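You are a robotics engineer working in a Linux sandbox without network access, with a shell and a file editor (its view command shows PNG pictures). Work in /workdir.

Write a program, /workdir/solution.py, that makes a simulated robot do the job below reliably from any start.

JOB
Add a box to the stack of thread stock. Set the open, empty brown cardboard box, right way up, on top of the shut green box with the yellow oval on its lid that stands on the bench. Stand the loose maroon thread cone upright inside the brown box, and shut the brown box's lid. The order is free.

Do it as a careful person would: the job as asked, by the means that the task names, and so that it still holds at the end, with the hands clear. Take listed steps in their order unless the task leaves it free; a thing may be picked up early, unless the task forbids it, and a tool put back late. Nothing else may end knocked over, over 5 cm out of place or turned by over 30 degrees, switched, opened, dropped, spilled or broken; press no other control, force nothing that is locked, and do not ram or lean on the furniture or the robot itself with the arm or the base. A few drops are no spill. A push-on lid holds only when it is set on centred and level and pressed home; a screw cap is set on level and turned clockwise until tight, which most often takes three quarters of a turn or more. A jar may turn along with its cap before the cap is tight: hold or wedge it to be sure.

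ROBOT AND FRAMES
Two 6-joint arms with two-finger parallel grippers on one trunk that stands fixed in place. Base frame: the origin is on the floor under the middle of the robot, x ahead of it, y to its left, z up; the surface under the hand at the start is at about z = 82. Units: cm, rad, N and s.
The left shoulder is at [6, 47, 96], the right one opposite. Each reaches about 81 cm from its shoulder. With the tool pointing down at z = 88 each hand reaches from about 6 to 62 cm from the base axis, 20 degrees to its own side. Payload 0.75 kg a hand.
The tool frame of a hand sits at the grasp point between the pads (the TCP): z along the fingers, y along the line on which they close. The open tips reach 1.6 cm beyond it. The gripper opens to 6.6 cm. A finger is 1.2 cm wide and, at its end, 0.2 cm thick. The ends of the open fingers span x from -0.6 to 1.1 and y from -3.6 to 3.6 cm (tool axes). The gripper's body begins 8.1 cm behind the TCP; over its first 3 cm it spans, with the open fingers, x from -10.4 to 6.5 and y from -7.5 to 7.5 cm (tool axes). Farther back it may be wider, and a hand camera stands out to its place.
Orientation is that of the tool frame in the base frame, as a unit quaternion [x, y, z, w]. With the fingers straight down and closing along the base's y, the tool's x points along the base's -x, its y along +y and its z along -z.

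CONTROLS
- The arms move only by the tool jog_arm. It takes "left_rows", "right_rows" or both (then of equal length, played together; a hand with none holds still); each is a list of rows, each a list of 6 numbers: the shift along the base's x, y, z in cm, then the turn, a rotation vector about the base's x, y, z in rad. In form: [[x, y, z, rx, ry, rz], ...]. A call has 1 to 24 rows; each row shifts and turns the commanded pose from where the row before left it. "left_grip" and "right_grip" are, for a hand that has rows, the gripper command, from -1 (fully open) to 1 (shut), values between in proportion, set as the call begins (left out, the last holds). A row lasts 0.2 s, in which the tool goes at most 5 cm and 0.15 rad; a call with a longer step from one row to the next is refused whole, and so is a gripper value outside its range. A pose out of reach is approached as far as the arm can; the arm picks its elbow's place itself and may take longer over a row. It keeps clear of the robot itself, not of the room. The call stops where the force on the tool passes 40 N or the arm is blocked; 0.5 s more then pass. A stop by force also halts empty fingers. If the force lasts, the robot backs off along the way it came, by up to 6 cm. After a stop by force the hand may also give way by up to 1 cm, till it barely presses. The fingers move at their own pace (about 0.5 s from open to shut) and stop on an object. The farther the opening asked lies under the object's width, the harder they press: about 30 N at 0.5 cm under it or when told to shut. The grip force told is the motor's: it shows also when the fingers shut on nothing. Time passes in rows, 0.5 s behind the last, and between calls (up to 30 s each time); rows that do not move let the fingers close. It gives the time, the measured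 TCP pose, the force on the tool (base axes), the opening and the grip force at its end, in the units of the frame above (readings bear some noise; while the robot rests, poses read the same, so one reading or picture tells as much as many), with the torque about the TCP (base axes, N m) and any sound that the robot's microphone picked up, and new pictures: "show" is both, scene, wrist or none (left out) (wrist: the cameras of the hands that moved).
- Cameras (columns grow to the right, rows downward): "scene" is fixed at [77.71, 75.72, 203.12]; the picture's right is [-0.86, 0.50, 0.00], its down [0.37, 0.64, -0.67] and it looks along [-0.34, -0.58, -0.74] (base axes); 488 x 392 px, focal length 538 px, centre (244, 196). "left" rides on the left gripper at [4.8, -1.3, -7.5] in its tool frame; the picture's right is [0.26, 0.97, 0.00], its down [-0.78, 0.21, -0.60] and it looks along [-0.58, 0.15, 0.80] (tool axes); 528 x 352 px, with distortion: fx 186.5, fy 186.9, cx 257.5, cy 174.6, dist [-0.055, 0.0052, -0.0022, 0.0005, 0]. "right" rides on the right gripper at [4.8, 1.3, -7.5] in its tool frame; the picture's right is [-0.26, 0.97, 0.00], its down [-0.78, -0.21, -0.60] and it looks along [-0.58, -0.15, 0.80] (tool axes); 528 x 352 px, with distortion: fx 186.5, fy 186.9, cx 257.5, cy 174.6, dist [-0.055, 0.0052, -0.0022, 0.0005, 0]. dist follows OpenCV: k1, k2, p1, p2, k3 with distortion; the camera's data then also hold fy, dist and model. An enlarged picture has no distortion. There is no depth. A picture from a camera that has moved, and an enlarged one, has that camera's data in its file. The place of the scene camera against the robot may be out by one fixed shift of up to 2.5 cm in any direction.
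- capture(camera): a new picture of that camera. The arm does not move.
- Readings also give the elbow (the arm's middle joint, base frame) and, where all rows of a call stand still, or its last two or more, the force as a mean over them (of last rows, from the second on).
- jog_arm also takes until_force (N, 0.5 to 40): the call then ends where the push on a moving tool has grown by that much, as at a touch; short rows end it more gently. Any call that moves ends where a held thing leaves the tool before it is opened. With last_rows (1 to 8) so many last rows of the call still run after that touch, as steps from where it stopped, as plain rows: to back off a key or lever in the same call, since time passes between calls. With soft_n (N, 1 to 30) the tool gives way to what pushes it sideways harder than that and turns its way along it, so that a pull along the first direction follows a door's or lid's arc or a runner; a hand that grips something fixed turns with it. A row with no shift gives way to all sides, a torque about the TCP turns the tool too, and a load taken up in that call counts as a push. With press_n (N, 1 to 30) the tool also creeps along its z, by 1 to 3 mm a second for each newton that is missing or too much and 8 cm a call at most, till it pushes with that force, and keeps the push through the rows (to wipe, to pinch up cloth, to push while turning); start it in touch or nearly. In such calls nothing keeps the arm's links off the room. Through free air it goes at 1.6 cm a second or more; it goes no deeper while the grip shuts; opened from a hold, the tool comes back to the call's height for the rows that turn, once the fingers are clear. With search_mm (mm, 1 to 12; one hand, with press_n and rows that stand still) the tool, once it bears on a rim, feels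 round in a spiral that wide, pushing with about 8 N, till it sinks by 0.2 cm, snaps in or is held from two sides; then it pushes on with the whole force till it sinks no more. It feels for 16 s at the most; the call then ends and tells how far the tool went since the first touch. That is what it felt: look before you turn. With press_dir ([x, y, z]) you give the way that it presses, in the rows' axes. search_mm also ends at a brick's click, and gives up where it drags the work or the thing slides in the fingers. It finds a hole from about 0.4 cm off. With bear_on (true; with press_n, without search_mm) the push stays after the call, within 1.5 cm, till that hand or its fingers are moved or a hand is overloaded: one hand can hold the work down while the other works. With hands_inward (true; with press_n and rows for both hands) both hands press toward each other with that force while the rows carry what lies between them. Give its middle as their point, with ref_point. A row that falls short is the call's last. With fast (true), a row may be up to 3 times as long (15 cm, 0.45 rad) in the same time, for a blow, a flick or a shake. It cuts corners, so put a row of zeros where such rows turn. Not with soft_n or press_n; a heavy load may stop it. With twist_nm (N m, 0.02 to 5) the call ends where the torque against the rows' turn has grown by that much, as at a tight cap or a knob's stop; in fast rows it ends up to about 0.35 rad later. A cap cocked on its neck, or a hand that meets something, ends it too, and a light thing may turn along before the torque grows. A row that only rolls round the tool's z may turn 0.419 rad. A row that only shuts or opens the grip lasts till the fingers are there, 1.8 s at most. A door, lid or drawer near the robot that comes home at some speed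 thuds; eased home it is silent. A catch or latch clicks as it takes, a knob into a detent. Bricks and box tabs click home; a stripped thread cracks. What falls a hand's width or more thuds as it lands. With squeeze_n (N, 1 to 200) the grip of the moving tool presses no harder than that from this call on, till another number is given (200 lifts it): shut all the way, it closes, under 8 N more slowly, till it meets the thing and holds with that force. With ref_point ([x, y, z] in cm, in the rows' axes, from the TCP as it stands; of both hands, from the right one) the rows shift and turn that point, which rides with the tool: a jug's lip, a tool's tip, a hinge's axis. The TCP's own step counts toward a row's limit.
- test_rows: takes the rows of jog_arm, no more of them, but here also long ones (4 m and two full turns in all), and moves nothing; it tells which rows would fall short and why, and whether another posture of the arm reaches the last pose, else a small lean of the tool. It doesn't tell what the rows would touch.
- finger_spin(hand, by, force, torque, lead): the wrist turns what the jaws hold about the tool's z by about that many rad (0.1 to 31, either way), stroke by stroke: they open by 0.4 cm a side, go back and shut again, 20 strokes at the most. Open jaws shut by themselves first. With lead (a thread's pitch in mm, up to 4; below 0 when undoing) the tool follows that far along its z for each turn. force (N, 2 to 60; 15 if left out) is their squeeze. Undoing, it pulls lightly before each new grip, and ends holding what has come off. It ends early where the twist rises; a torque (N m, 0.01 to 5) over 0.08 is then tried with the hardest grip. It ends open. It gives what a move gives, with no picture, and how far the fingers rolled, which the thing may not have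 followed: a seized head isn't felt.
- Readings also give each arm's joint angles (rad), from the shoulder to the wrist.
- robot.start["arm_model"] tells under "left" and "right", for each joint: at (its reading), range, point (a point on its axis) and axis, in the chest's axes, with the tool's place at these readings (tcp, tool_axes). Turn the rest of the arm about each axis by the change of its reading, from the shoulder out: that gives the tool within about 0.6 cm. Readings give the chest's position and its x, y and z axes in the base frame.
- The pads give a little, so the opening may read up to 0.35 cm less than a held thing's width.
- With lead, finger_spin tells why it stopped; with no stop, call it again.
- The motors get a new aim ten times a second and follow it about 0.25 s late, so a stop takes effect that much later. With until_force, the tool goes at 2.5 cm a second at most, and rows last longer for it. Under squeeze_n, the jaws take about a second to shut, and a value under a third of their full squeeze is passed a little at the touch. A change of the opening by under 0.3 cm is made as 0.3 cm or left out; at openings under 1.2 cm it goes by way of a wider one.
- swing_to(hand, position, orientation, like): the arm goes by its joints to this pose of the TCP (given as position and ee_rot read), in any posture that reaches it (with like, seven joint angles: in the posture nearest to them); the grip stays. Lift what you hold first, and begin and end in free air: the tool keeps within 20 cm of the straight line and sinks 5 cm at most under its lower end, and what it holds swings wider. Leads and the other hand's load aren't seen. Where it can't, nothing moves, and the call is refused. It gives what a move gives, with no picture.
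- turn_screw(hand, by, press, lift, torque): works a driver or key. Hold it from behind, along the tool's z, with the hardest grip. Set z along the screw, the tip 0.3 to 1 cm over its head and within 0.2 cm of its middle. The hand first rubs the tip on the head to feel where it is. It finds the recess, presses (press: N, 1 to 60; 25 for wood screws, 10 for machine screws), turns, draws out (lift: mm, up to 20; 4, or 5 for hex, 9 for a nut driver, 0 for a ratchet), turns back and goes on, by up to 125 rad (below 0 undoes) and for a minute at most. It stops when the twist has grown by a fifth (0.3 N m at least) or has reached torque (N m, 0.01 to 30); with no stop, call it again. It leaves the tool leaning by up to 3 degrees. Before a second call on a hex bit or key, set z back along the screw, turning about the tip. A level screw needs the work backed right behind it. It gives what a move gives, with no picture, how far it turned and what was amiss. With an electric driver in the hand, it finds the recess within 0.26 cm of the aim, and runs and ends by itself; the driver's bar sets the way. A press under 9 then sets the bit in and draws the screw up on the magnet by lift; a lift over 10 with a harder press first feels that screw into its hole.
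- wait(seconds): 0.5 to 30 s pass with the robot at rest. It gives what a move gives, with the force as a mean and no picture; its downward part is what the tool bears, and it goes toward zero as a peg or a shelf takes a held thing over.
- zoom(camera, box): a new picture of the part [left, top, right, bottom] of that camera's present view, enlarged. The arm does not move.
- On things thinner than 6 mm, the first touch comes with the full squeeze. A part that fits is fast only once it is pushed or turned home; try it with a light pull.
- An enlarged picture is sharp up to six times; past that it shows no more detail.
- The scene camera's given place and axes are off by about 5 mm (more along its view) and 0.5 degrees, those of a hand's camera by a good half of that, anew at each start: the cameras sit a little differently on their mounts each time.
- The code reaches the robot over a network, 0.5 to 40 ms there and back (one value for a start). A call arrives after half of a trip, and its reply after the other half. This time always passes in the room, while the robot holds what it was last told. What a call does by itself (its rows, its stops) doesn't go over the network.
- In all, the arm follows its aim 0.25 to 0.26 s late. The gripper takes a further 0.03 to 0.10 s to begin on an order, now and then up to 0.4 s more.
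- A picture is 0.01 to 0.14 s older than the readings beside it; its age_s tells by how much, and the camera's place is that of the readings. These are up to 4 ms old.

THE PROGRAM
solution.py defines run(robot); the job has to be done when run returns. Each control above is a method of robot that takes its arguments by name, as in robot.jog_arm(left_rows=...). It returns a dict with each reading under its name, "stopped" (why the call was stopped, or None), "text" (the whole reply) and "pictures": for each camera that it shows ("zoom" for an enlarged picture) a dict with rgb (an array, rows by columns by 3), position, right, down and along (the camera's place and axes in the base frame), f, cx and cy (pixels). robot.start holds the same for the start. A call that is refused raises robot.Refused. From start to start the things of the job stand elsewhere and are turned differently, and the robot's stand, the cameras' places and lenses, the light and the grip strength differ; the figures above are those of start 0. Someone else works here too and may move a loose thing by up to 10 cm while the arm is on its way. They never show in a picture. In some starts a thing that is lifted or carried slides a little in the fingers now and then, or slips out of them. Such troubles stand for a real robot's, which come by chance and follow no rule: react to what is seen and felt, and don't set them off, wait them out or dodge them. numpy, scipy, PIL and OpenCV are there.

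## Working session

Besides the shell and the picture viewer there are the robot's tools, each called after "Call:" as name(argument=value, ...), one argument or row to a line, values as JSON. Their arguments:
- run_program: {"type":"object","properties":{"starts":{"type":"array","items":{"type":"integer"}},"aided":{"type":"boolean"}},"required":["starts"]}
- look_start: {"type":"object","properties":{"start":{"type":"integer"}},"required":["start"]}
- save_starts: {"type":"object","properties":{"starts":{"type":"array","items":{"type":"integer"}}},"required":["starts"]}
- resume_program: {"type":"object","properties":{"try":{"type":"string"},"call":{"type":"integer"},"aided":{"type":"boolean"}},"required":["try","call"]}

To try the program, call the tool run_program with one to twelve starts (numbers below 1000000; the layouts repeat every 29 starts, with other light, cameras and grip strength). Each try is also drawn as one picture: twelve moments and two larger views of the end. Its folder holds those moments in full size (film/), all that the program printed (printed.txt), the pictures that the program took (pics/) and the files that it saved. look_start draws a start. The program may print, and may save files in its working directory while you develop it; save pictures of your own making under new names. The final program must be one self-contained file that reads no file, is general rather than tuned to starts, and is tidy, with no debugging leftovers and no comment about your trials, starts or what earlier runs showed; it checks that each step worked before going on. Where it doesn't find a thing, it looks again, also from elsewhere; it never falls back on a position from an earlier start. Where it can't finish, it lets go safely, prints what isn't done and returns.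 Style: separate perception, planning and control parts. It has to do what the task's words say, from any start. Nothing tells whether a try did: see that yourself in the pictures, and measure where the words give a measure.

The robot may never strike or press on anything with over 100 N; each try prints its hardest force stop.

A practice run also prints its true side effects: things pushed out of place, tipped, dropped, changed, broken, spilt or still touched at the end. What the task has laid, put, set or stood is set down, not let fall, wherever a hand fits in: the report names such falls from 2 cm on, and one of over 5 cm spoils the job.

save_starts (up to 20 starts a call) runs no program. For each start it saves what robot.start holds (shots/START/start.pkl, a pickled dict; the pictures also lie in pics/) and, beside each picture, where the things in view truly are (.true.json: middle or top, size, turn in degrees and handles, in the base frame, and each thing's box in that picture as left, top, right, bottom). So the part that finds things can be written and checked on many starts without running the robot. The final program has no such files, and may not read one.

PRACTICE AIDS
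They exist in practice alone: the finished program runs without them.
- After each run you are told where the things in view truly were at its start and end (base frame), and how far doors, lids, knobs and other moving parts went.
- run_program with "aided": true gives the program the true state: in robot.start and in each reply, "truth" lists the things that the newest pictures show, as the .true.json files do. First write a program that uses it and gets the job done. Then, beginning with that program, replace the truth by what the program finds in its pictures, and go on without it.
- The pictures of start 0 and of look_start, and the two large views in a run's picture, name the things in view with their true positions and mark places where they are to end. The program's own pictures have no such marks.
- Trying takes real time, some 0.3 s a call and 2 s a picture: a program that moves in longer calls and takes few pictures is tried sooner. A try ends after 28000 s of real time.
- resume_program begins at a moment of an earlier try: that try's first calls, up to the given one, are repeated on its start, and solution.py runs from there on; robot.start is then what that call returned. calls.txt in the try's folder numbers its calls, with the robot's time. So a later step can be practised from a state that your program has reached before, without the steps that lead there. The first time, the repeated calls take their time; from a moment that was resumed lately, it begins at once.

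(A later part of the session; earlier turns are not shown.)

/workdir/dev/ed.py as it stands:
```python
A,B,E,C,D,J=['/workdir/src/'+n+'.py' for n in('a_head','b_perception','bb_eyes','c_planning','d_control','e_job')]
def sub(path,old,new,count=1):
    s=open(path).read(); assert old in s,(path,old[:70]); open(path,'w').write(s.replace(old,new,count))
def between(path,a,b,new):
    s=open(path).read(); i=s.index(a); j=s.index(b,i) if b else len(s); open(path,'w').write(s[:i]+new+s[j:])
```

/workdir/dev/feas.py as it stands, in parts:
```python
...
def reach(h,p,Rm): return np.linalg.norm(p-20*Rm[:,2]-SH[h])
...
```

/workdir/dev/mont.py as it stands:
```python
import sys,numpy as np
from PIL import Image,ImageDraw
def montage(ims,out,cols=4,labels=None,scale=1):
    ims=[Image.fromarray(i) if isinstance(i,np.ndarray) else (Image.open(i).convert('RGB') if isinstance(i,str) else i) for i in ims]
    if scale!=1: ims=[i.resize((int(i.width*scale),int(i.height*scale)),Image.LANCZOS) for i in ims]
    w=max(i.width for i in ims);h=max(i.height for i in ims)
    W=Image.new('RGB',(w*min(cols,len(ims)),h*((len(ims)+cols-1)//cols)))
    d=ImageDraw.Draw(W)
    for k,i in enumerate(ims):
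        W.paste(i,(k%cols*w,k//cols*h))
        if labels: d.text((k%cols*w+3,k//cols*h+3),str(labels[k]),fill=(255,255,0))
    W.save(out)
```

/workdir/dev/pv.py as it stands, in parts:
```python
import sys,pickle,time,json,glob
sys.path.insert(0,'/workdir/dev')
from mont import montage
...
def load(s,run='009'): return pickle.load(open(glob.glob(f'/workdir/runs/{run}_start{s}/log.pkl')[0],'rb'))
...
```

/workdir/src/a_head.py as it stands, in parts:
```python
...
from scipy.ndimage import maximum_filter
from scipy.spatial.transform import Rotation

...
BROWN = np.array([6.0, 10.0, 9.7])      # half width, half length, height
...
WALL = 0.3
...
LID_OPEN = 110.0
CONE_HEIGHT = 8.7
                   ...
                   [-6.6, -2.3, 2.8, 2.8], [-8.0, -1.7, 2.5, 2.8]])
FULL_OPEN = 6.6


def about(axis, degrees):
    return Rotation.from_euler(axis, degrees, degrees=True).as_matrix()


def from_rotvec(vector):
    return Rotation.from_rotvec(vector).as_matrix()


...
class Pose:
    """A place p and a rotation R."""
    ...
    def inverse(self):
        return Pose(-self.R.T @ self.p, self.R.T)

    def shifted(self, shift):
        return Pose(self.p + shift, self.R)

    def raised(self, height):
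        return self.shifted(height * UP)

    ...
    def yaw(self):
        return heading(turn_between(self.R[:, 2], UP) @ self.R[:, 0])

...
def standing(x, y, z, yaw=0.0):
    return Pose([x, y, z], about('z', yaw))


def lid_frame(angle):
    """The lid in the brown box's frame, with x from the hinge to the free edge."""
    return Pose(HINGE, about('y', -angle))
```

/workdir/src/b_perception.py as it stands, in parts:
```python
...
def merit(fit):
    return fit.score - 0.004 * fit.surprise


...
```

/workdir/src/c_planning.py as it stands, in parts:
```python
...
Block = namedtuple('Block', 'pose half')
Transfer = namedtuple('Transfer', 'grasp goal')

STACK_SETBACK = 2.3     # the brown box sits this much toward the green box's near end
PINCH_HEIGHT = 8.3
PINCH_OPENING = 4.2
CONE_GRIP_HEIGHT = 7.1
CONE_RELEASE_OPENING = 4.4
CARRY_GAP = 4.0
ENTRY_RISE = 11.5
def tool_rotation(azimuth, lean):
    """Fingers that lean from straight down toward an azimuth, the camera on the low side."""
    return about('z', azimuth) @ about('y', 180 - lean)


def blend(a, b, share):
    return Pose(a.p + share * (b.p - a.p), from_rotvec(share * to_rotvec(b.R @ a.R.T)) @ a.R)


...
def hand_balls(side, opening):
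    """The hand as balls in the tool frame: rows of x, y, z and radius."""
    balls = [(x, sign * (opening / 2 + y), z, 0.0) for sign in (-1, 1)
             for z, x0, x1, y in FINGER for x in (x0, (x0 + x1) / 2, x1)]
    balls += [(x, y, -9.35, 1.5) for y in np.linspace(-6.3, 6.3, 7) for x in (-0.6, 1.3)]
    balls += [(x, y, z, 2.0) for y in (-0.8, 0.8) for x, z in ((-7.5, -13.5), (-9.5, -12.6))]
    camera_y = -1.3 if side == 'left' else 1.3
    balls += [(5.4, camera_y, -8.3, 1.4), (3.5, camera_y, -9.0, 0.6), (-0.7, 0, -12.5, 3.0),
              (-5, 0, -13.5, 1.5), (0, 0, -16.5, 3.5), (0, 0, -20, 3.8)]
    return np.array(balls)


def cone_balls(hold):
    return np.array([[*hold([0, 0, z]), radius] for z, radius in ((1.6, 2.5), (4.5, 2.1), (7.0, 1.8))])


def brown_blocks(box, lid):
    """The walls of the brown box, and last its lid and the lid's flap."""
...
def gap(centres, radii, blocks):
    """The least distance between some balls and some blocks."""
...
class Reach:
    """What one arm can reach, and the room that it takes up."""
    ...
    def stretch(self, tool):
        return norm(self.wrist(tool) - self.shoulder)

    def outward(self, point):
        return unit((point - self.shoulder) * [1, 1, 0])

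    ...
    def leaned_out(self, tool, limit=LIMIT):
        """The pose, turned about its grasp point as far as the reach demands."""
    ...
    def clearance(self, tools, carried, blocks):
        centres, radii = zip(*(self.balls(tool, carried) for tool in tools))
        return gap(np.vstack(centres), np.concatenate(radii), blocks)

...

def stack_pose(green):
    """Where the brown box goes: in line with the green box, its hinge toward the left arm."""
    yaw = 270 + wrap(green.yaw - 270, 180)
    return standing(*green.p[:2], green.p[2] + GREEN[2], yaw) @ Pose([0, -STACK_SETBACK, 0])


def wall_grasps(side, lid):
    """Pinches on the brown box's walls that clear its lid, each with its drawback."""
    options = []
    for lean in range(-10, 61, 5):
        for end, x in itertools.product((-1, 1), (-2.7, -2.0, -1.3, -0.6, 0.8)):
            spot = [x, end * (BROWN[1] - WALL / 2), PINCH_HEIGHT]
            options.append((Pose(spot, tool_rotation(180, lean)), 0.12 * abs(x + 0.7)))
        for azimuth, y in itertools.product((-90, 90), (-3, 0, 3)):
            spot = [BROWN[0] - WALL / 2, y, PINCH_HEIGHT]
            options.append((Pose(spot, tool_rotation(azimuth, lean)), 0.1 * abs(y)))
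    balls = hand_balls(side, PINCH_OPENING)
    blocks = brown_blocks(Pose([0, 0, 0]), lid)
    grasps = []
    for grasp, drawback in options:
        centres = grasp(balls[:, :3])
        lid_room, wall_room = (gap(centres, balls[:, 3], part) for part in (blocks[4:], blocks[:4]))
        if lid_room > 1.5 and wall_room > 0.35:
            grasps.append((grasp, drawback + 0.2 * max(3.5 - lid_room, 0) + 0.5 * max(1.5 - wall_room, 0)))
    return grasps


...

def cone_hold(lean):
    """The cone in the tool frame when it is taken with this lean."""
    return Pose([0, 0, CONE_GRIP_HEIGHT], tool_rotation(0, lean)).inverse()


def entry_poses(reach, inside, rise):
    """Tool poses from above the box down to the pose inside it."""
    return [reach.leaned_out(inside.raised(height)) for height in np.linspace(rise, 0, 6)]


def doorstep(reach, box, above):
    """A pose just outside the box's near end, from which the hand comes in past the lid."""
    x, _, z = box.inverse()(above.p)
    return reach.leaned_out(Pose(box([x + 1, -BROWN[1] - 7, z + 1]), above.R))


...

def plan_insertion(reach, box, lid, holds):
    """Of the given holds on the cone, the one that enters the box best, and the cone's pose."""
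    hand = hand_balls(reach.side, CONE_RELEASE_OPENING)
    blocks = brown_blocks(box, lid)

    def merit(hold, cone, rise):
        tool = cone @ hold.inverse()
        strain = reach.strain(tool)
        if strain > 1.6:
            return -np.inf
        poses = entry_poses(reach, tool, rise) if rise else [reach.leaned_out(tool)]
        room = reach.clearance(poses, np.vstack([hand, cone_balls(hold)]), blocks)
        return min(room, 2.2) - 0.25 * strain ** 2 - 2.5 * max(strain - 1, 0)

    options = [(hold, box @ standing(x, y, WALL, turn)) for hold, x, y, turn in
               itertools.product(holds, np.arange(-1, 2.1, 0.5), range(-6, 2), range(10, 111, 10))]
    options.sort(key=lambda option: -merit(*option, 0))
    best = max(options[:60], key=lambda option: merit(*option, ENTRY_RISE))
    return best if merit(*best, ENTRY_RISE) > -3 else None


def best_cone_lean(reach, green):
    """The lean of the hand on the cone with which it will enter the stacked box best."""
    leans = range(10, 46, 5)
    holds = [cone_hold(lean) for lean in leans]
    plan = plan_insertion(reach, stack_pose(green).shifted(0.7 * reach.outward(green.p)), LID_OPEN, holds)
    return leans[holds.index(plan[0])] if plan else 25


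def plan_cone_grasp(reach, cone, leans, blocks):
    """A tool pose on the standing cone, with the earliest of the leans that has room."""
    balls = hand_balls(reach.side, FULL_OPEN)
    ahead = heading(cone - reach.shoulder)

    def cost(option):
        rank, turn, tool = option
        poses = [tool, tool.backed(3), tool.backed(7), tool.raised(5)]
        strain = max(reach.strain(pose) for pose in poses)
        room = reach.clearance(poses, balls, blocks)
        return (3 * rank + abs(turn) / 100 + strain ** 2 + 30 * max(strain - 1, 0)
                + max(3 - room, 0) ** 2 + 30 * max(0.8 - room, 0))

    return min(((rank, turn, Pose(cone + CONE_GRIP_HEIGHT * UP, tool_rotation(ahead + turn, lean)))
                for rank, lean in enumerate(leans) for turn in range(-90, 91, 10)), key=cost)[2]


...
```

```bash
cd /workdir && python - <<'EOF'
import sys; sys.path.insert(0,'/workdir/dev')
from ed import *
sub(A,"from scipy.spatial","from scipy.optimize import minimize\nfrom scipy.spatial")
sub(A,"FULL_OPEN = 6.6\n","FULL_OPEN = 6.6\nCAMERA = np.array([4.8, 0.0, -7.5])     # a hand's camera in the tool frame\nGAZE = np.array([-0.28, 0.0, 0.96])     # the middle of the view that the fingers leave it\n")
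sub(A,"def lid_frame(",'''def lying(x, y, z, yaw=0.0):
    """The cone on its side on the level z, with its middle over x and y and its top toward yaw."""
    R = about('z', yaw) @ about('y', 95)
    return Pose([x, y, z + 1.9] - CONE_HEIGHT / 2 * R[:, 2], R)


def lid_frame(''')
sub(C,"CONE_GRIP_HEIGHT = 7.1","CONE_GRIP_HEIGHT = 6.0")
sub(C,"CONE_RELEASE_OPENING = 4.4","CONE_RELEASE_OPENING = 4.5")
sub(C,"PINCH_HEIGHT = 8.3\n","PINCH_HEIGHTS = (7.3, 8.3)\n")
between(C,"    for lean in range(-10, 61, 5):\n        for end, x","    balls = hand_balls(side, PINCH_OPENING)",'''    for lean, z in itertools.product(range(-10, 61, 5), PINCH_HEIGHTS):
        shallow = 0.6 * (z - PINCH_HEIGHTS[0])
        for end, x in itertools.product((-1, 1), (-2.7, -2.0, -1.3, -0.6, 0.8)):
            spot = [x, end * (BROWN[1] - WALL / 2), z]
            options.append((Pose(spot, tool_rotation(180, lean)), shallow + 0.12 * abs(x + 0.7)))
        for azimuth, y in itertools.product((-90, 90), (-3, 0, 3)):
            spot = [BROWN[0] - WALL / 2, y, z]
            options.append((Pose(spot, tool_rotation(azimuth, lean)), shallow + 0.1 * abs(y)))
''')
between(C,"def entry_poses(","def doorstep(",'''def roomiest(reach, tool, balls, blocks, shift, turn):
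    """The pose, nudged by about so many cm on its level and degrees at the most, that is within
    reach and has most room."""
    def nudged(v):
        return Pose(tool.p + shift * np.r_[v[:2], 0], from_rotvec(np.radians(turn) * v[2:]) @ tool.R)

    def cost(v):
        pose = nudged(v)
        return (-min(reach.clearance([pose], balls, blocks), 2.5) + 4 * max(reach.strain(pose) - 0.9, 0)
                + 0.15 * v @ v + 0.3 * (v @ v) ** 2)

    v = np.zeros(5)
    for size in (0.7, 0.3):
        v = minimize(cost, v, method='Nelder-Mead',
                     options={'initial_simplex': v + np.vstack([np.zeros(5), size * np.eye(5)]), 'maxfev': 220}).x
    return nudged(v)


def entry_path(reach, box, lid, hold, cone):
    """Tool poses from above the box down to where the held cone stands in it."""
    balls = np.vstack([hand_balls(reach.side, CONE_RELEASE_OPENING), cone_balls(hold)])
    blocks = brown_blocks(box, lid)
    poses = [roomiest(reach, cone @ hold.inverse(), balls, blocks, 1.0, 2.5)]
    for _ in range(6):
        poses.append(roomiest(reach, poses[-1].raised(ENTRY_RISE / 6), balls, blocks, 0.9, 4.0))
    return poses[::-1]


''')
between(C,"    def merit(hold, cone, rise):","def best_cone_lean(",'''    def merit(option):
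        hold, cone = option
        tool = cone @ hold.inverse()
        strain = max(reach.strain(tool), reach.strain(tool.raised(5)) - 0.25)
        if strain > 1.6:
            return -np.inf
        room = reach.clearance([reach.leaned_out(tool)], np.vstack([hand, cone_balls(hold)]), blocks)
        return min(room, 2.2) - 0.25 * strain ** 2 - 2.5 * max(strain - 1, 0)

    best = max(((hold, box @ standing(x, y, WALL, turn)) for hold, x, y, turn in
                itertools.product(holds, np.arange(-1, 2.1, 0.5), range(-6, 2), range(10, 111, 10))), key=merit)
    return best if merit(best) > -3 else None


''')
EOF
cat > dev/t15.py <<'EOF'
from pv import *
st=pickle.load(open('/workdir/shots/0/start.pkl','rb')); reach=Reach('left',st)
for G in((50,0),(50,5),(45,0),(40,0),(50,10),(45,5),(40,5),(45,15)):
    g=standing(*G,82,-90); box=stack_pose(g); t=time.time(); l=best_cone_lean(reach,g); hold=cone_hold(l); t1=time.time()
    _,cone=plan_insertion(reach,box,110,[hold]); P=entry_path(reach,box,110,hold,cone)
    b=np.vstack([hand_balls('left',CONE_RELEASE_OPENING),cone_balls(hold)]); bl=brown_blocks(box,110)
    q=box.inverse()@P[-1]@hold
    print(G,'lean',l,'turn %.0f'%q.yaw,q.p[:2],'t %.1f %.1f'%(t1-t,time.time()-t1),'room',np.array([reach.clearance([p],b,bl) for p in P]),'mid %.2f'%min(reach.clearance([blend(a,c,.5)],b,bl) for a,c in zip(P,P[1:])),'tilt',np.round([(p@hold).tilt for p in P]),'s %.1f'%max(map(reach.stretch,P)))
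EOF
cd dev; python t15.py
```

```text
(50, 0) lean 45 turn 90 [-0.5  -6.02] t 1.2 1.0 room [2.52 2.23 1.92 1.75 1.1  0.68 0.23] mid 0.46 tilt [10.  8.  6.  3.  0.  1.  1.] s 56.5
(50, 5) lean 40 turn 90 [ 0.49 -6.08] t 1.5 0.9 room [3.05 2.5  2.28 2.13 1.47 0.68 0.37] mid 0.52 tilt [5. 3. 2. 1. 2. 1. 1.] s 56.5
(45, 0) lean 40 turn 90 [ 0.49 -6.08] t 1.4 0.9 room [2.52 2.1  1.72 1.88 1.46 0.68 0.37] mid 0.52 tilt [9. 7. 4. 1. 2. 1. 1.] s 56.5
(40, 0) lean 40 turn 90 [ 0.49 -6.08] t 1.6 0.9 room [2.77 2.34 2.01 2.13 1.47 0.68 0.37] mid 0.52 tilt [6. 5. 2. 1. 2. 1. 1.] s 56.6
(50, 10) lean 15 turn 20 [ 1.96 -2.92] t 1.6 0.9 room [2.5  2.22 2.12 2.28 1.98 1.66 0.94] mid 1.07 tilt [12.  9.  7.  5.  3.  2.  0.] s 56.7
(45, 5) lean 15 turn 20 [ 1.86 -3.04] t 1.6 0.9 room [2.5  2.05 2.02 2.17 1.91 1.64 0.81] mid 0.92 tilt [12.  9.  7.  5.  3.  2.  1.] s 56.9
(40, 5) lean 15 turn 30 [ 1.54 -2.11] t 1.7 0.9 room [2.57 2.5  2.5  2.5  2.41 1.85 1.24] mid 1.41 tilt [6. 5. 4. 5. 4. 2. 1.] s 56.6
(45, 15) lean 10 turn 20 [ 1.74 -2.03] t 1.7 0.9 room [3.47 2.82 2.5  2.5  2.5  2.03 1.46] mid 1.74 tilt [2. 3. 3. 3. 3. 2. 0.] s 56.5
```

```bash
cd /workdir && python - <<'EOF'
import sys; sys.path.insert(0,'/workdir/dev')
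from ed import *
sub(C,'''    balls = [(x, sign * (opening / 2 + y), z, 0.0) for sign in (-1, 1)
             for z, x0, x1, y in FINGER for x in (x0, (x0 + x1) / 2, x1)]
''','''    cuts = np.vstack([np.linspace(a, b, 3, endpoint=False) for a, b in zip(FINGER[:-1], FINGER[1:])])
    balls = [(x, sign * (opening / 2 + y - 0.2), z, 0.2) for sign in (-1, 1)
             for z, x0, x1, y in cuts for x in (x0 + 0.2, x1 - 0.2)]
''')
EOF
cd dev; cat > t14.py <<'EOF'
from pv import *
import pv
st=pickle.load(open('/workdir/shots/0/start.pkl','rb')); reach=Reach('left',st)
def room(box,lid,hold,cone):
    poses=[reach.leaned_out(cone@hold.inverse())]; b=np.vstack([hand_balls('left',CONE_RELEASE_OPENING),cone_balls(hold)]); bl=brown_blocks(box,lid)
    return reach.clearance(poses,b,bl[:4]),reach.clearance(poses,b,bl[4:]),reach.stretch(cone@hold.inverse())
from multiprocessing import Pool
def f(a):
    G,h,lid=a
    pv.CONE_GRIP_HEIGHT=h
    box=stack_pose(standing(*G,82,-90)); holds=[cone_hold(l) for l in range(5,61,5)]
    r=plan_insertion(reach,box,lid,holds)
    if r is None: return 'none'.ljust(44)
    q=box.inverse()@r[1]
    return 'l%2d t%3.0f (%4.1f,%2.0f) wall %4.1f lid %4.1f s%.1f'%(5+5*holds.index(r[0]),q.yaw,*q.p[:2],*room(box,lid,*r))
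with Pool(2) as p:
  for G in((50,0),(50,5),(45,0),(40,0),(45,5)):
    for h in(7.1,6.0):
        print(G,h,' | '.join(p.map(f,[(G,h,l) for l in(110,130)])),flush=True)
EOF
time python t14.py
```

```text
(50, 0) 7.1 l60 t 80 (-1.0,-5) wall -0.2 lid -0.1 s49.6 | l45 t 80 ( 1.5,-2) wall  0.4 lid  0.4 s56.2
(50, 0) 6.0 l55 t 90 (-1.0,-5) wall -0.2 lid  0.2 s52.6 | l55 t 90 (-1.0,-5) wall -0.2 lid  0.2 s52.6
(50, 5) 7.1 l25 t 30 ( 2.0,-2) wall  1.2 lid  0.6 s56.1 | l25 t 30 ( 2.0,-2) wall  1.2 lid  1.2 s56.1
(50, 5) 6.0 l45 t 90 ( 1.0,-4) wall -0.2 lid  0.2 s52.3 | l30 t 90 ( 0.0,-3) wall  0.7 lid  0.6 s55.2
(45, 0) 7.1 l25 t 30 ( 2.0,-3) wall  0.4 lid  0.6 s56.1 | l25 t 30 ( 2.0,-2) wall  1.2 lid  1.2 s56.6
(45, 0) 6.0 l55 t 90 (-1.0,-5) wall -0.2 lid  0.2 s50.9 | l25 t 30 ( 2.0,-2) wall  0.7 lid  0.6 s56.2
(40, 0) 7.1 l20 t 30 ( 2.0,-2) wall  1.2 lid  1.1 s55.9 | l25 t 30 ( 2.0,-2) wall  1.2 lid  1.2 s54.1
(40, 0) 6.0 l15 t 30 ( 1.0,-3) wall  0.5 lid  0.5 s55.9 | l20 t 30 ( 2.0,-2) wall  1.0 lid  1.1 s55.4
(45, 5) 7.1 l20 t 30 ( 2.0,-2) wall  1.2 lid  1.3 s54.8 | l15 t 20 ( 1.5,-2) wall  1.7 lid  1.9 s56.4
(45, 5) 6.0 l15 t 20 ( 2.0,-3) wall  0.8 lid  0.7 s55.7 | l15 t 20 ( 1.5,-2) wall  1.4 lid  1.2 s55.9
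real	0m25.420s
user	0m50.147s
sys	0m0.064s
```

```bash
cd /workdir/dev; cat > t14.py <<'EOF'
from pv import *
import pv
st=pickle.load(open('/workdir/shots/0/start.pkl','rb'))
from multiprocessing import Pool
def f(a):
    G,h,mode=a
    side='right' if mode=='R' else 'left'; reach=Reach(side,st)
    box=stack_pose(standing(*G,82,-90)); bl=brown_blocks(box,110); hand=hand_balls(side,4.5); best=(-9,)
    for l in range(5,61,5):
        hold=Pose([0,0,h],tool_rotation(0,l)@about('z',180*(mode=='F'))).inverse(); b=np.vstack([hand,cone_balls(hold)])
        for x,y,t in itertools.product(np.arange(-1,2.6,.5),range(-6,2),range(80,191,10) if mode=='R' else range(10,111,10)):
            tool=box@standing(x,y,WALL,t)@hold.inverse(); s=max(reach.strain(tool),reach.strain(tool.raised(5))-.25)
            if s>1: continue
            r=reach.clearance([tool],b,bl)
            if r>best[0]: best=(r,l,t,x,y,s)
    return mode+(' room %4.1f l%2d t%3d (%4.1f,%2d) s%.1f'%best if len(best)>1 else ' none'.ljust(36))
with Pool(2) as p:
  for G in((50,0),(50,5),(45,0),(40,0),(45,5),(50,10)):
    for h in(7.0,6.0):
        print(G,h,' | '.join(p.map(f,[(G,h,m) for m in 'NFR'])),flush=True)
EOF
time python t14.py
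```

```text
(50, 0) 7.0 N room -0.1 l30 t 50 ( 2.5,-6) s1.0 | F room -0.1 l35 t 50 ( 2.5,-3) s1.0 | R room  0.5 l40 t180 (-1.0,-3) s1.0
(50, 0) 6.0 N room -0.2 l55 t 90 (-1.0,-5) s0.2 | F room -0.2 l45 t 90 ( 1.0,-6) s0.9 | R room  0.3 l40 t180 (-1.0,-3) s0.9
(50, 5) 7.0 N room  0.3 l25 t 30 ( 2.5,-3) s1.0 | F room  0.4 l25 t 90 ( 0.5,-6) s0.9 | R room -0.1 l50 t160 ( 0.5,-1) s0.6
(50, 5) 6.0 N room -0.0 l25 t 40 ( 2.5,-2) s0.9 | F room  0.1 l25 t 90 ( 0.5,-5) s0.9 | R room -0.1 l45 t160 ( 0.0,-2) s0.8
(45, 0) 7.0 N room  0.1 l25 t 30 ( 1.5,-3) s0.9 | F room  0.3 l35 t 90 ( 0.5,-5) s1.0 | R room  1.2 l30 t180 (-1.0,-3) s0.9
(45, 0) 6.0 N room -0.1 l30 t 90 ( 0.5,-6) s1.0 | F room  0.0 l25 t 50 ( 2.0,-3) s1.0 | R room  0.8 l25 t180 (-0.5,-4) s0.9
(40, 0) 7.0 N room  1.0 l20 t 30 ( 2.0,-2) s1.0 | F room  0.5 l20 t 50 ( 1.5,-4) s0.8 | R room  1.7 l25 t180 (-1.0,-3) s0.6
(40, 0) 6.0 N room  0.5 l15 t 30 ( 1.0,-3) s1.0 | F room  0.4 l15 t 50 ( 1.0,-4) s1.0 | R room  1.3 l20 t180 (-0.5,-1) s1.0
(45, 5) 7.0 N room  1.2 l20 t 30 ( 2.0,-2) s0.8 | F room  0.8 l25 t110 (-0.5,-4) s1.0 | R room  0.5 l40 t180 (-1.0,-4) s0.9
(45, 5) 6.0 N room  0.7 l15 t 20 ( 2.0,-3) s0.9 | F room  0.5 l20 t110 (-0.5,-4) s1.0 | R room  0.3 l40 t180 (-1.0,-3) s0.9
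(50, 10) 7.0 N room  1.2 l20 t 30 ( 2.0,-2) s0.7 | F room  0.8 l20 t110 (-0.5,-4) s0.9 | R room -0.1 l60 t160 ( 0.0,-2) s0.7
(50, 10) 6.0 N room  0.8 l15 t 30 ( 1.5,-2) s0.9 | F room  0.5 l20 t110 (-0.5,-4) s0.8 | R room -0.1 l50 t140 ( 1.5,-1) s0.9
real	0m52.175s
user	1m19.503s
sys	0m0.090s
```

```bash
cd /workdir && python - <<'EOF'
import sys; sys.path.insert(0,'/workdir/dev')
from ed import *
between(C,"def cone_hold(","def doorstep(",'''def cone_hold(lean, height):
    """The cone in the tool frame when it is taken with this lean, at this height."""
    return Pose([0, 0, height], tool_rotation(0, lean)).inverse()


def room_inside(reach, tool, balls, blocks):
    """The room that the hand has in the brown box. The face of the lid may be leaned on a little,
    as the hinge gives way."""
    centres = tool(balls[:, :3])
    hard, soft = gap(centres, balls[:, 3], blocks[:4] + blocks[5:]), gap(centres, balls[:, 3], blocks[4:5])
    return min(hard, 0.8 + 0.6 * soft) - 1.5 * max(reach.strain(tool) - 0.9, 0) - 1.0 * (hard < 0.15)


def roomiest(reach, tool, balls, blocks, shift, turn):
    """The pose with most room, of those nudged by about so many cm on the level and degrees."""
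    def nudged(v):
        return Pose(tool.p + shift * np.r_[v[:2], 0], from_rotvec(np.radians(turn) * v[2:]) @ tool.R)

    def cost(v):
        return (-min(room_inside(reach, nudged(v), balls, blocks), 2.5) + 4 * max(reach.strain(nudged(v)) - 1, 0)
                + 0.15 * v @ v + 0.3 * (v @ v) ** 2)

    v = np.zeros(5)
    for size in (0.7, 0.3):
        simplex = v + np.vstack([np.zeros(5), size * np.eye(5)])
        v = minimize(cost, v, method='Nelder-Mead', options={'initial_simplex': simplex, 'maxfev': 200}).x
    return nudged(v)


def loaded_hand(side, hold):
    return np.vstack([hand_balls(side, CONE_RELEASE_OPENING), cone_balls(hold)])


def best_spot(reach, box, lid, hold):
    """The tool pose with most room in which the held cone stands in the box, and that room."""
    balls, blocks = loaded_hand(reach.side, hold), brown_blocks(box, lid)
    tools = [box @ standing(x, y, WALL, turn) @ hold.inverse()
             for x, y, turn in itertools.product((0, 0.7, 1.4, 2.1), (-6, -4.5, -3, -1.5), range(10, 101, 10))]
    rooms = [room_inside(reach, tool, balls, blocks) if reach.strain(tool) < 1.6 else -9 for tool in tools]
    return tools[np.argmax(rooms)], max(rooms)


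def plan_loading(reach, green):
    """How far to set the box back on the green box while it is filled, and how to hold the cone.
    A small setback and a low, safe grip are best, as long as they leave the hand room."""
    def merit(option):
        setback, lean, height = option
        box = stack_pose(green, setback).shifted(0.5 * reach.outward(green.p))
        room = best_spot(reach, box, LID_OPEN, cone_hold(lean, height))[1]
        return min(room, 1.3) - 0.4 * height - 0.25 * (setback > STACK_SETBACK) - 0.03 * setback

    return Loading(*max(itertools.product((STACK_SETBACK, 4.5, 6.5), range(10, 36, 5), (5.9, 6.6)), key=merit))


def entry_path(reach, box, lid, hold):
    """Tool poses from above the box down to where the held cone stands in it; None if out of reach."""
    balls, blocks = loaded_hand(reach.side, hold), brown_blocks(box, lid)
    poses = [roomiest(reach, best_spot(reach, box, lid, hold)[0], balls, blocks, 1.0, 2.5)]
    for _ in range(6):
        poses.append(roomiest(reach, poses[-1].raised(ENTRY_RISE / 6), balls, blocks, 0.9, 4.0))
    return poses[::-1] if max(reach.stretch(pose) for pose in poses) < Reach.UTMOST else None


''')
between(C,"def plan_insertion(","def plan_cone_grasp(","")
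sub(C,"Transfer = namedtuple('Transfer', 'grasp goal')\n","Transfer = namedtuple('Transfer', 'grasp goal')\nLoading = namedtuple('Loading', 'setback lean height')\n")
sub(C,"def stack_pose(green):","def stack_pose(green, setback=STACK_SETBACK):")
sub(C,"Pose([0, -STACK_SETBACK, 0])","Pose([0, -setback, 0])")
EOF
cat > dev/t15.py <<'EOF'
from pv import *
st=pickle.load(open('/workdir/shots/0/start.pkl','rb')); reach=Reach('left',st)
for G in((50,0),(50,5),(45,0),(40,0),(50,10),(45,5),(40,5),(45,10),(45,15)):
    g=standing(*G,82,-90); t=time.time(); L=plan_loading(reach,g); hold=cone_hold(L.lean,L.height); t1=time.time(); box=stack_pose(g,L.setback)
    P=entry_path(reach,box,110,hold)
    b=loaded_hand('left',hold); bl=brown_blocks(box,110)
    q=box.inverse()@P[-1]@hold
    print(G,tuple(L),'turn %.0f'%q.yaw,q.p[:2],'t %.1f %.1f'%(t1-t,time.time()-t1),'hard',np.round([reach.clearance([p],b,bl[:4]+bl[5:]) for p in P],1),'lid',np.round([reach.clearance([p],b,bl[4:5]) for p in P],1),'tilt',np.round([(p@hold).tilt for p in P[::3]]),'s %.1f'%max(map(reach.stretch,P)))
EOF
cd dev; python t15.py
```

```text
(50, 0) (6.5, 25, 5.9) turn 40 [ 2.28 -1.7 ] t 1.2 0.9 hard [ 2.4  1.2  0.7  1.1  1.4  1.1 -0.5] lid [ 3.5  2.6  2.   1.4  0.9  0.5 -0.3] tilt [15.  6.  1.] s 57.0
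(50, 5) (6.5, 20, 5.9) turn 29 [ 2.04 -1.51] t 1.5 0.9 hard [2.5 2.2 1.9 1.8 1.9 1.7 0.2] lid [3.9 3.4 2.9 2.6 1.9 1.5 0.6] tilt [10.  3.  0.] s 57.0
(45, 0) (6.5, 20, 5.9) turn 29 [ 2.04 -1.51] t 1.4 0.9 hard [ 2.   1.9  1.4  1.5  1.8  1.6 -0. ] lid [3.4 2.9 2.6 2.2 1.7 1.3 0.5] tilt [12.  4.  0.] s 57.0
(40, 0) (2.3, 20, 5.9) turn 29 [ 2.04 -1.51] t 1.6 0.9 hard [2.1 2.  1.5 1.6 1.9 1.6 0.1] lid [3.5 3.  2.6 2.3 1.8 1.4 0.6] tilt [11.  3.  0.] s 57.0
(50, 10) (2.3, 15, 5.9) turn 20 [ 1.82 -1.58] t 1.6 0.9 hard [2.6 2.1 2.1 2.1 1.9 1.6 0.2] lid [4.  3.4 2.7 2.2 1.9 1.4 0.8] tilt [13.  5.  1.] s 57.0
(45, 5) (2.3, 15, 5.9) turn 20 [ 1.84 -1.6 ] t 1.6 1.0 hard [2.2 1.8 2.  2.  1.9 1.6 0.3] lid [3.6 3.1 2.5 2.1 1.8 1.3 0.6] tilt [13.  5.  1.] s 57.0
(40, 5) (2.3, 10, 5.9) turn 20 [ 1.43 -1.51] t 1.7 1.0 hard [2.7 2.4 2.3 2.5 2.3 2.1 0.9] lid [4.  3.8 3.3 2.8 2.6 2.1 1.3] tilt [10.  3.  1.] s 57.0
(45, 10) (2.3, 10, 5.9) turn 20 [ 1.43 -1.51] t 1.7 0.9 hard [2.9 2.6 2.5 2.6 2.4 2.1 1.1] lid [4.2 4.  3.6 3.1 2.7 2.1 1.3] tilt [9. 4. 1.] s 57.0
(45, 15) (2.3, 10, 5.9) turn 20 [ 1.43 -1.51] t 1.6 0.9 hard [3.7 2.8 2.5 2.5 2.5 2.1 1.6] lid [4.7 4.2 4.  3.5 2.8 2.1 1.3] tilt [3. 5. 1.] s 57.0
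```

```bash
cd /workdir/dev; cat > t16.py <<'EOF'
from pv import *
st=pickle.load(open('/workdir/shots/0/start.pkl','rb')); reach=Reach('left',st)
for G,s,l,h in(((45,5),2.3,15,5.9),((45,5),2.3,15,6.6),((50,0),6.5,25,5.9),((50,0),6.5,25,6.6),((50,0),6.5,25,7.1)):
    box=stack_pose(standing(*G,82,-90),s); hold=cone_hold(l,h); b=loaded_hand('left',hold); bl=brown_blocks(box,110)
    p0,r=best_spot(reach,box,110,hold); p=entry_path(reach,box,110,hold)[-1]
    for p in (p0,p):
        c=p(b[:,:3]); d=sorted((round(gap(c[i:i+1],b[i:i+1,3],[k]),2),j,i) for i in range(len(b)) for j,k in enumerate(bl)); seen=[]
        out=[]
        for g,j,i in d:
            if j not in seen and len(seen)<3: seen.append(j); out.append('%.2f blk%d %s at %s'%(g,j,np.round(b[i],1),np.round(box.inverse()(c[i]),1)))
        print(G,h,'%.2f str %.2f'%(r,reach.strain(p)),' | '.join(out))
EOF
python t16.py
```

```text
(45, 5) 5.9 1.08 str 0.91 0.96 blk4 [ 5.4 -1.3 -8.3  1.4] at [-4.4 -5.2 12.8] | 1.10 blk1 [1.1 0.  4.2 2.5] at [ 2.1 -1.5  1.9] | 1.93 blk0 [ 3.2  4.8 -5.3  0.2] at [-3.7  1.4 10.5]
(45, 5) 5.9 1.08 str 0.90 0.90 blk4 [ 5.4 -1.3 -8.3  1.4] at [-4.5 -5.4 12.9] | 1.34 blk1 [1.1 0.  4.2 2.5] at [ 1.9 -1.6  1.9] | 1.83 blk0 [ 3.2  4.8 -5.3  0.2] at [-3.9  1.3 10.6]
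(45, 5) 6.6 1.24 str 0.83 1.17 blk4 [ 3.2  4.8 -5.3  0.2] at [-4.8  0.4 11.2] | 1.24 blk0 [ 3.1  4.6 -4.4  0.2] at [-4.4  0.4 10.4] | 1.59 blk1 [-1.5 -4.1 -3.1  0.2] at [ 4.  -4.8 10.2]
(45, 5) 6.6 1.24 str 0.87 1.38 blk4 [ 3.2  4.8 -5.3  0.2] at [-4.6  0.4 11.2] | 1.44 blk0 [ 3.1  4.6 -4.4  0.2] at [-4.2  0.4 10.4] | 1.44 blk1 [-1.5 -4.1 -3.1  0.2] at [ 4.1 -4.8 10.2]
(50, 0) 5.9 0.48 str 0.98 -0.11 blk4 [ 1.3  6.3 -9.4  1.5] at [-5.9  0.  14.1] | 0.61 blk0 [ 3.2  4.8 -5.3  0.2] at [-4.9 -1.2  9.7] | 0.73 blk1 [-1.5 -4.1 -3.1  0.2] at [ 4.8 -4.6  9.6]
(50, 0) 5.9 0.48 str 0.90 -0.12 blk4 [ 1.3  6.3 -9.4  1.5] at [-5.9 -0.3 14. ] | 0.68 blk0 [ 3.2  4.8 -5.3  0.2] at [-4.8 -1.4  9.6] | 0.68 blk1 [-1.5 -4.1 -3.1  0.2] at [ 4.8 -5.   9.6]
(50, 0) 6.6 0.75 str 1.05 0.50 blk4 [ 1.3  6.3 -9.4  1.5] at [-5.5  1.4 14.8] | 0.97 blk0 [ 3.2  4.8 -5.3  0.2] at [-4.7  0.  10.4] | 0.98 blk5 [  0.    0.  -20.    3.8] at [-5.2 -5.7 25. ]
(50, 0) 6.6 0.75 str 1.00 0.61 blk4 [ 1.3  6.3 -9.4  1.5] at [-5.4  0.9 14.9] | 1.06 blk0 [ 3.2  4.8 -5.3  0.2] at [-4.7 -0.3 10.4] | 1.06 blk2 [ 3.2 -4.8 -5.3  0.2] at [ 0.1 -8.6 10.3]
(50, 0) 7.1 0.82 str 1.09 0.67 blk4 [ 1.3  6.3 -9.4  1.5] at [-5.5  1.4 15.3] | 1.10 blk1 [2.3 0.  5.  2.5] at [ 2.1 -1.5  1.9] | 1.14 blk5 [  0.    0.  -16.5   3.5] at [-3.9 -5.  22.4]
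(50, 0) 7.1 0.82 str 1.00 0.66 blk4 [ 1.3  6.3 -9.4  1.5] at [-5.5  0.7 15.4] | 1.17 blk1 [2.3 0.  5.  2.5] at [ 2.  -1.9  1.9] | 1.17 blk2 [ 3.1 -4.6 -4.9  0.2] at [ 0.2 -8.5 10.4]
```

```bash
cd /workdir; wc -l src/*.py dev/*.py; cat src/a_head.py
```

```text
   129 src/a_head.py
   384 src/b_perception.py
    88 src/bb_eyes.py
   413 src/c_planning.py
   139 src/d_control.py
   411 src/e_job.py
    38 dev/basic.py
     5 dev/build.py
     5 dev/ed.py
    47 dev/feas.py
    13 dev/feas2.py
    31 dev/feas3.py
     7 dev/fits.py
    22 dev/g1.py
    12 dev/mont.py
    47 dev/proto.py
    47 dev/pv.py
     7 dev/show.py
    14 dev/t1.py
     8 dev/t10.py
    13 dev/t11.py
    27 dev/t12.py
    11 dev/t13.py
    20 dev/t14.py
     8 dev/t15.py
    11 dev/t16.py
    22 dev/t2.py
    17 dev/t3.py
    24 dev/t4.py
     9 dev/t5.py
    24 dev/t6.py
    35 dev/t7.py
    18 dev/t8.py
    16 dev/t9.py
   118 dev/trace.py
    26 dev/x1.py
    10 dev/x2.py
    11 dev/x3.py
    15 dev/x4.py
  2302 total
"""Stack the open brown box on the green box, stand the maroon cone in it and shut its lid.

Parts: geometry, perception, planning, control, and the job that ties them together.
Lengths are in cm, angles in degrees unless a name says otherwise.
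"""
import itertools
from collections import namedtuple

import cv2
import numpy as np
from scipy.ndimage import maximum_filter
from scipy.optimize import minimize
from scipy.spatial.transform import Rotation

# ======================================================================================
# Geometry
# ======================================================================================

UP = np.array([0.0, 0.0, 1.0])
BENCH_Z = 82.0

# The frame of a thing lies in the middle of its underside. The brown box has its x toward
# the front, away from the hinge; both boxes are long in y.
BROWN = np.array([6.0, 10.0, 9.7])      # half width, half length, height
GREEN = np.array([6.25, 13.0, 11.8])
WALL = 0.3
HINGE = np.array([-6.0, 0.0, 9.8])
LID_LENGTH = 12.15
FLAP = np.array([11.8, 9.4, -1.85])     # a corner of the tuck flap, in the lid's frame
LID_OPEN = 110.0
CONE_HEIGHT = 8.7
CONE_PROFILE = np.array([[0.0, 2.15], [0.6, 2.25], [6.9, 1.7], [7.3, 0.9], [8.7, 0.85]])  # z, radius

# Cuts through a finger, in the tool frame: z, least and greatest x, outer y beyond the pad.
FINGER = np.array([[1.6, -0.3, 0.8, 0.2], [0.0, -0.7, 1.3, 0.8], [-1.3, -1.1, 1.7, 1.3],
                   [-2.6, -1.5, 2.2, 1.9], [-4.0, -2.0, 3.2, 2.4], [-5.3, -2.3, 3.4, 2.7],
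                   [-6.6, -2.3, 2.8, 2.8], [-8.0, -1.7, 2.5, 2.8]])
FULL_OPEN = 6.6
CAMERA = np.array([4.8, 0.0, -7.5])     # a hand's camera in the tool frame
GAZE = np.array([-0.28, 0.0, 0.96])     # the middle of the view that the fingers leave it


def about(axis, degrees):
    return Rotation.from_euler(axis, degrees, degrees=True).as_matrix()


def from_rotvec(vector):
    return Rotation.from_rotvec(vector).as_matrix()


def to_rotvec(matrix):
    return Rotation.from_matrix(matrix).as_rotvec()


def norm(vectors):
    return np.linalg.norm(vectors, axis=-1)


def unit(vectors):
    return vectors / np.maximum(norm(vectors), 1e-9)[..., None]


def wrap(degrees, period=360.0):
    return (degrees + period / 2) % period - period / 2


def heading(vector):
    return float(np.degrees(np.arctan2(vector[1], vector[0])))


def turn_between(a, b):
    """The smallest rotation that takes direction a to direction b."""
    axis = np.cross(a, b)
    return from_rotvec(unit(axis) * np.arctan2(norm(axis), a @ b))


class Pose:
    """A place p and a rotation R."""

    def __init__(self, p, R=np.eye(3)):
        self.p, self.R = np.array(p, float), R

    def __call__(self, points):
        return np.asarray(points, float) @ self.R.T + self.p

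    def __matmul__(self, other):
        return Pose(self(other.p), self.R @ other.R)

    def inverse(self):
        return Pose(-self.R.T @ self.p, self.R.T)

    def shifted(self, shift):
        return Pose(self.p + shift, self.R)

    def raised(self, height):
        return self.shifted(height * UP)

    def backed(self, distance):
        return self.shifted(-distance * self.R[:, 2])

    def turned(self, R, pivot):
        return Pose(pivot + R @ (self.p - pivot), R @ self.R)

    def levelled(self, z=None):
        return standing(self.p[0], self.p[1], self.p[2] if z is None else z, self.yaw)

    @property
    def yaw(self):
        return heading(turn_between(self.R[:, 2], UP) @ self.R[:, 0])

    @property
    def tilt(self):
        return float(np.degrees(np.arccos(np.clip(self.R[2, 2], -1, 1))))


def standing(x, y, z, yaw=0.0):
    return Pose([x, y, z], about('z', yaw))


def lying(x, y, z, yaw=0.0):
    """The cone on its side on the level z, with its middle over x and y and its top toward yaw."""
    R = about('z', yaw) @ about('y', 95)
    return Pose([x, y, z + 1.9] - CONE_HEIGHT / 2 * R[:, 2], R)


def lid_frame(angle):
    """The lid in the brown box's frame, with x from the hinge to the free edge."""
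    return Pose(HINGE, about('y', -angle))
```

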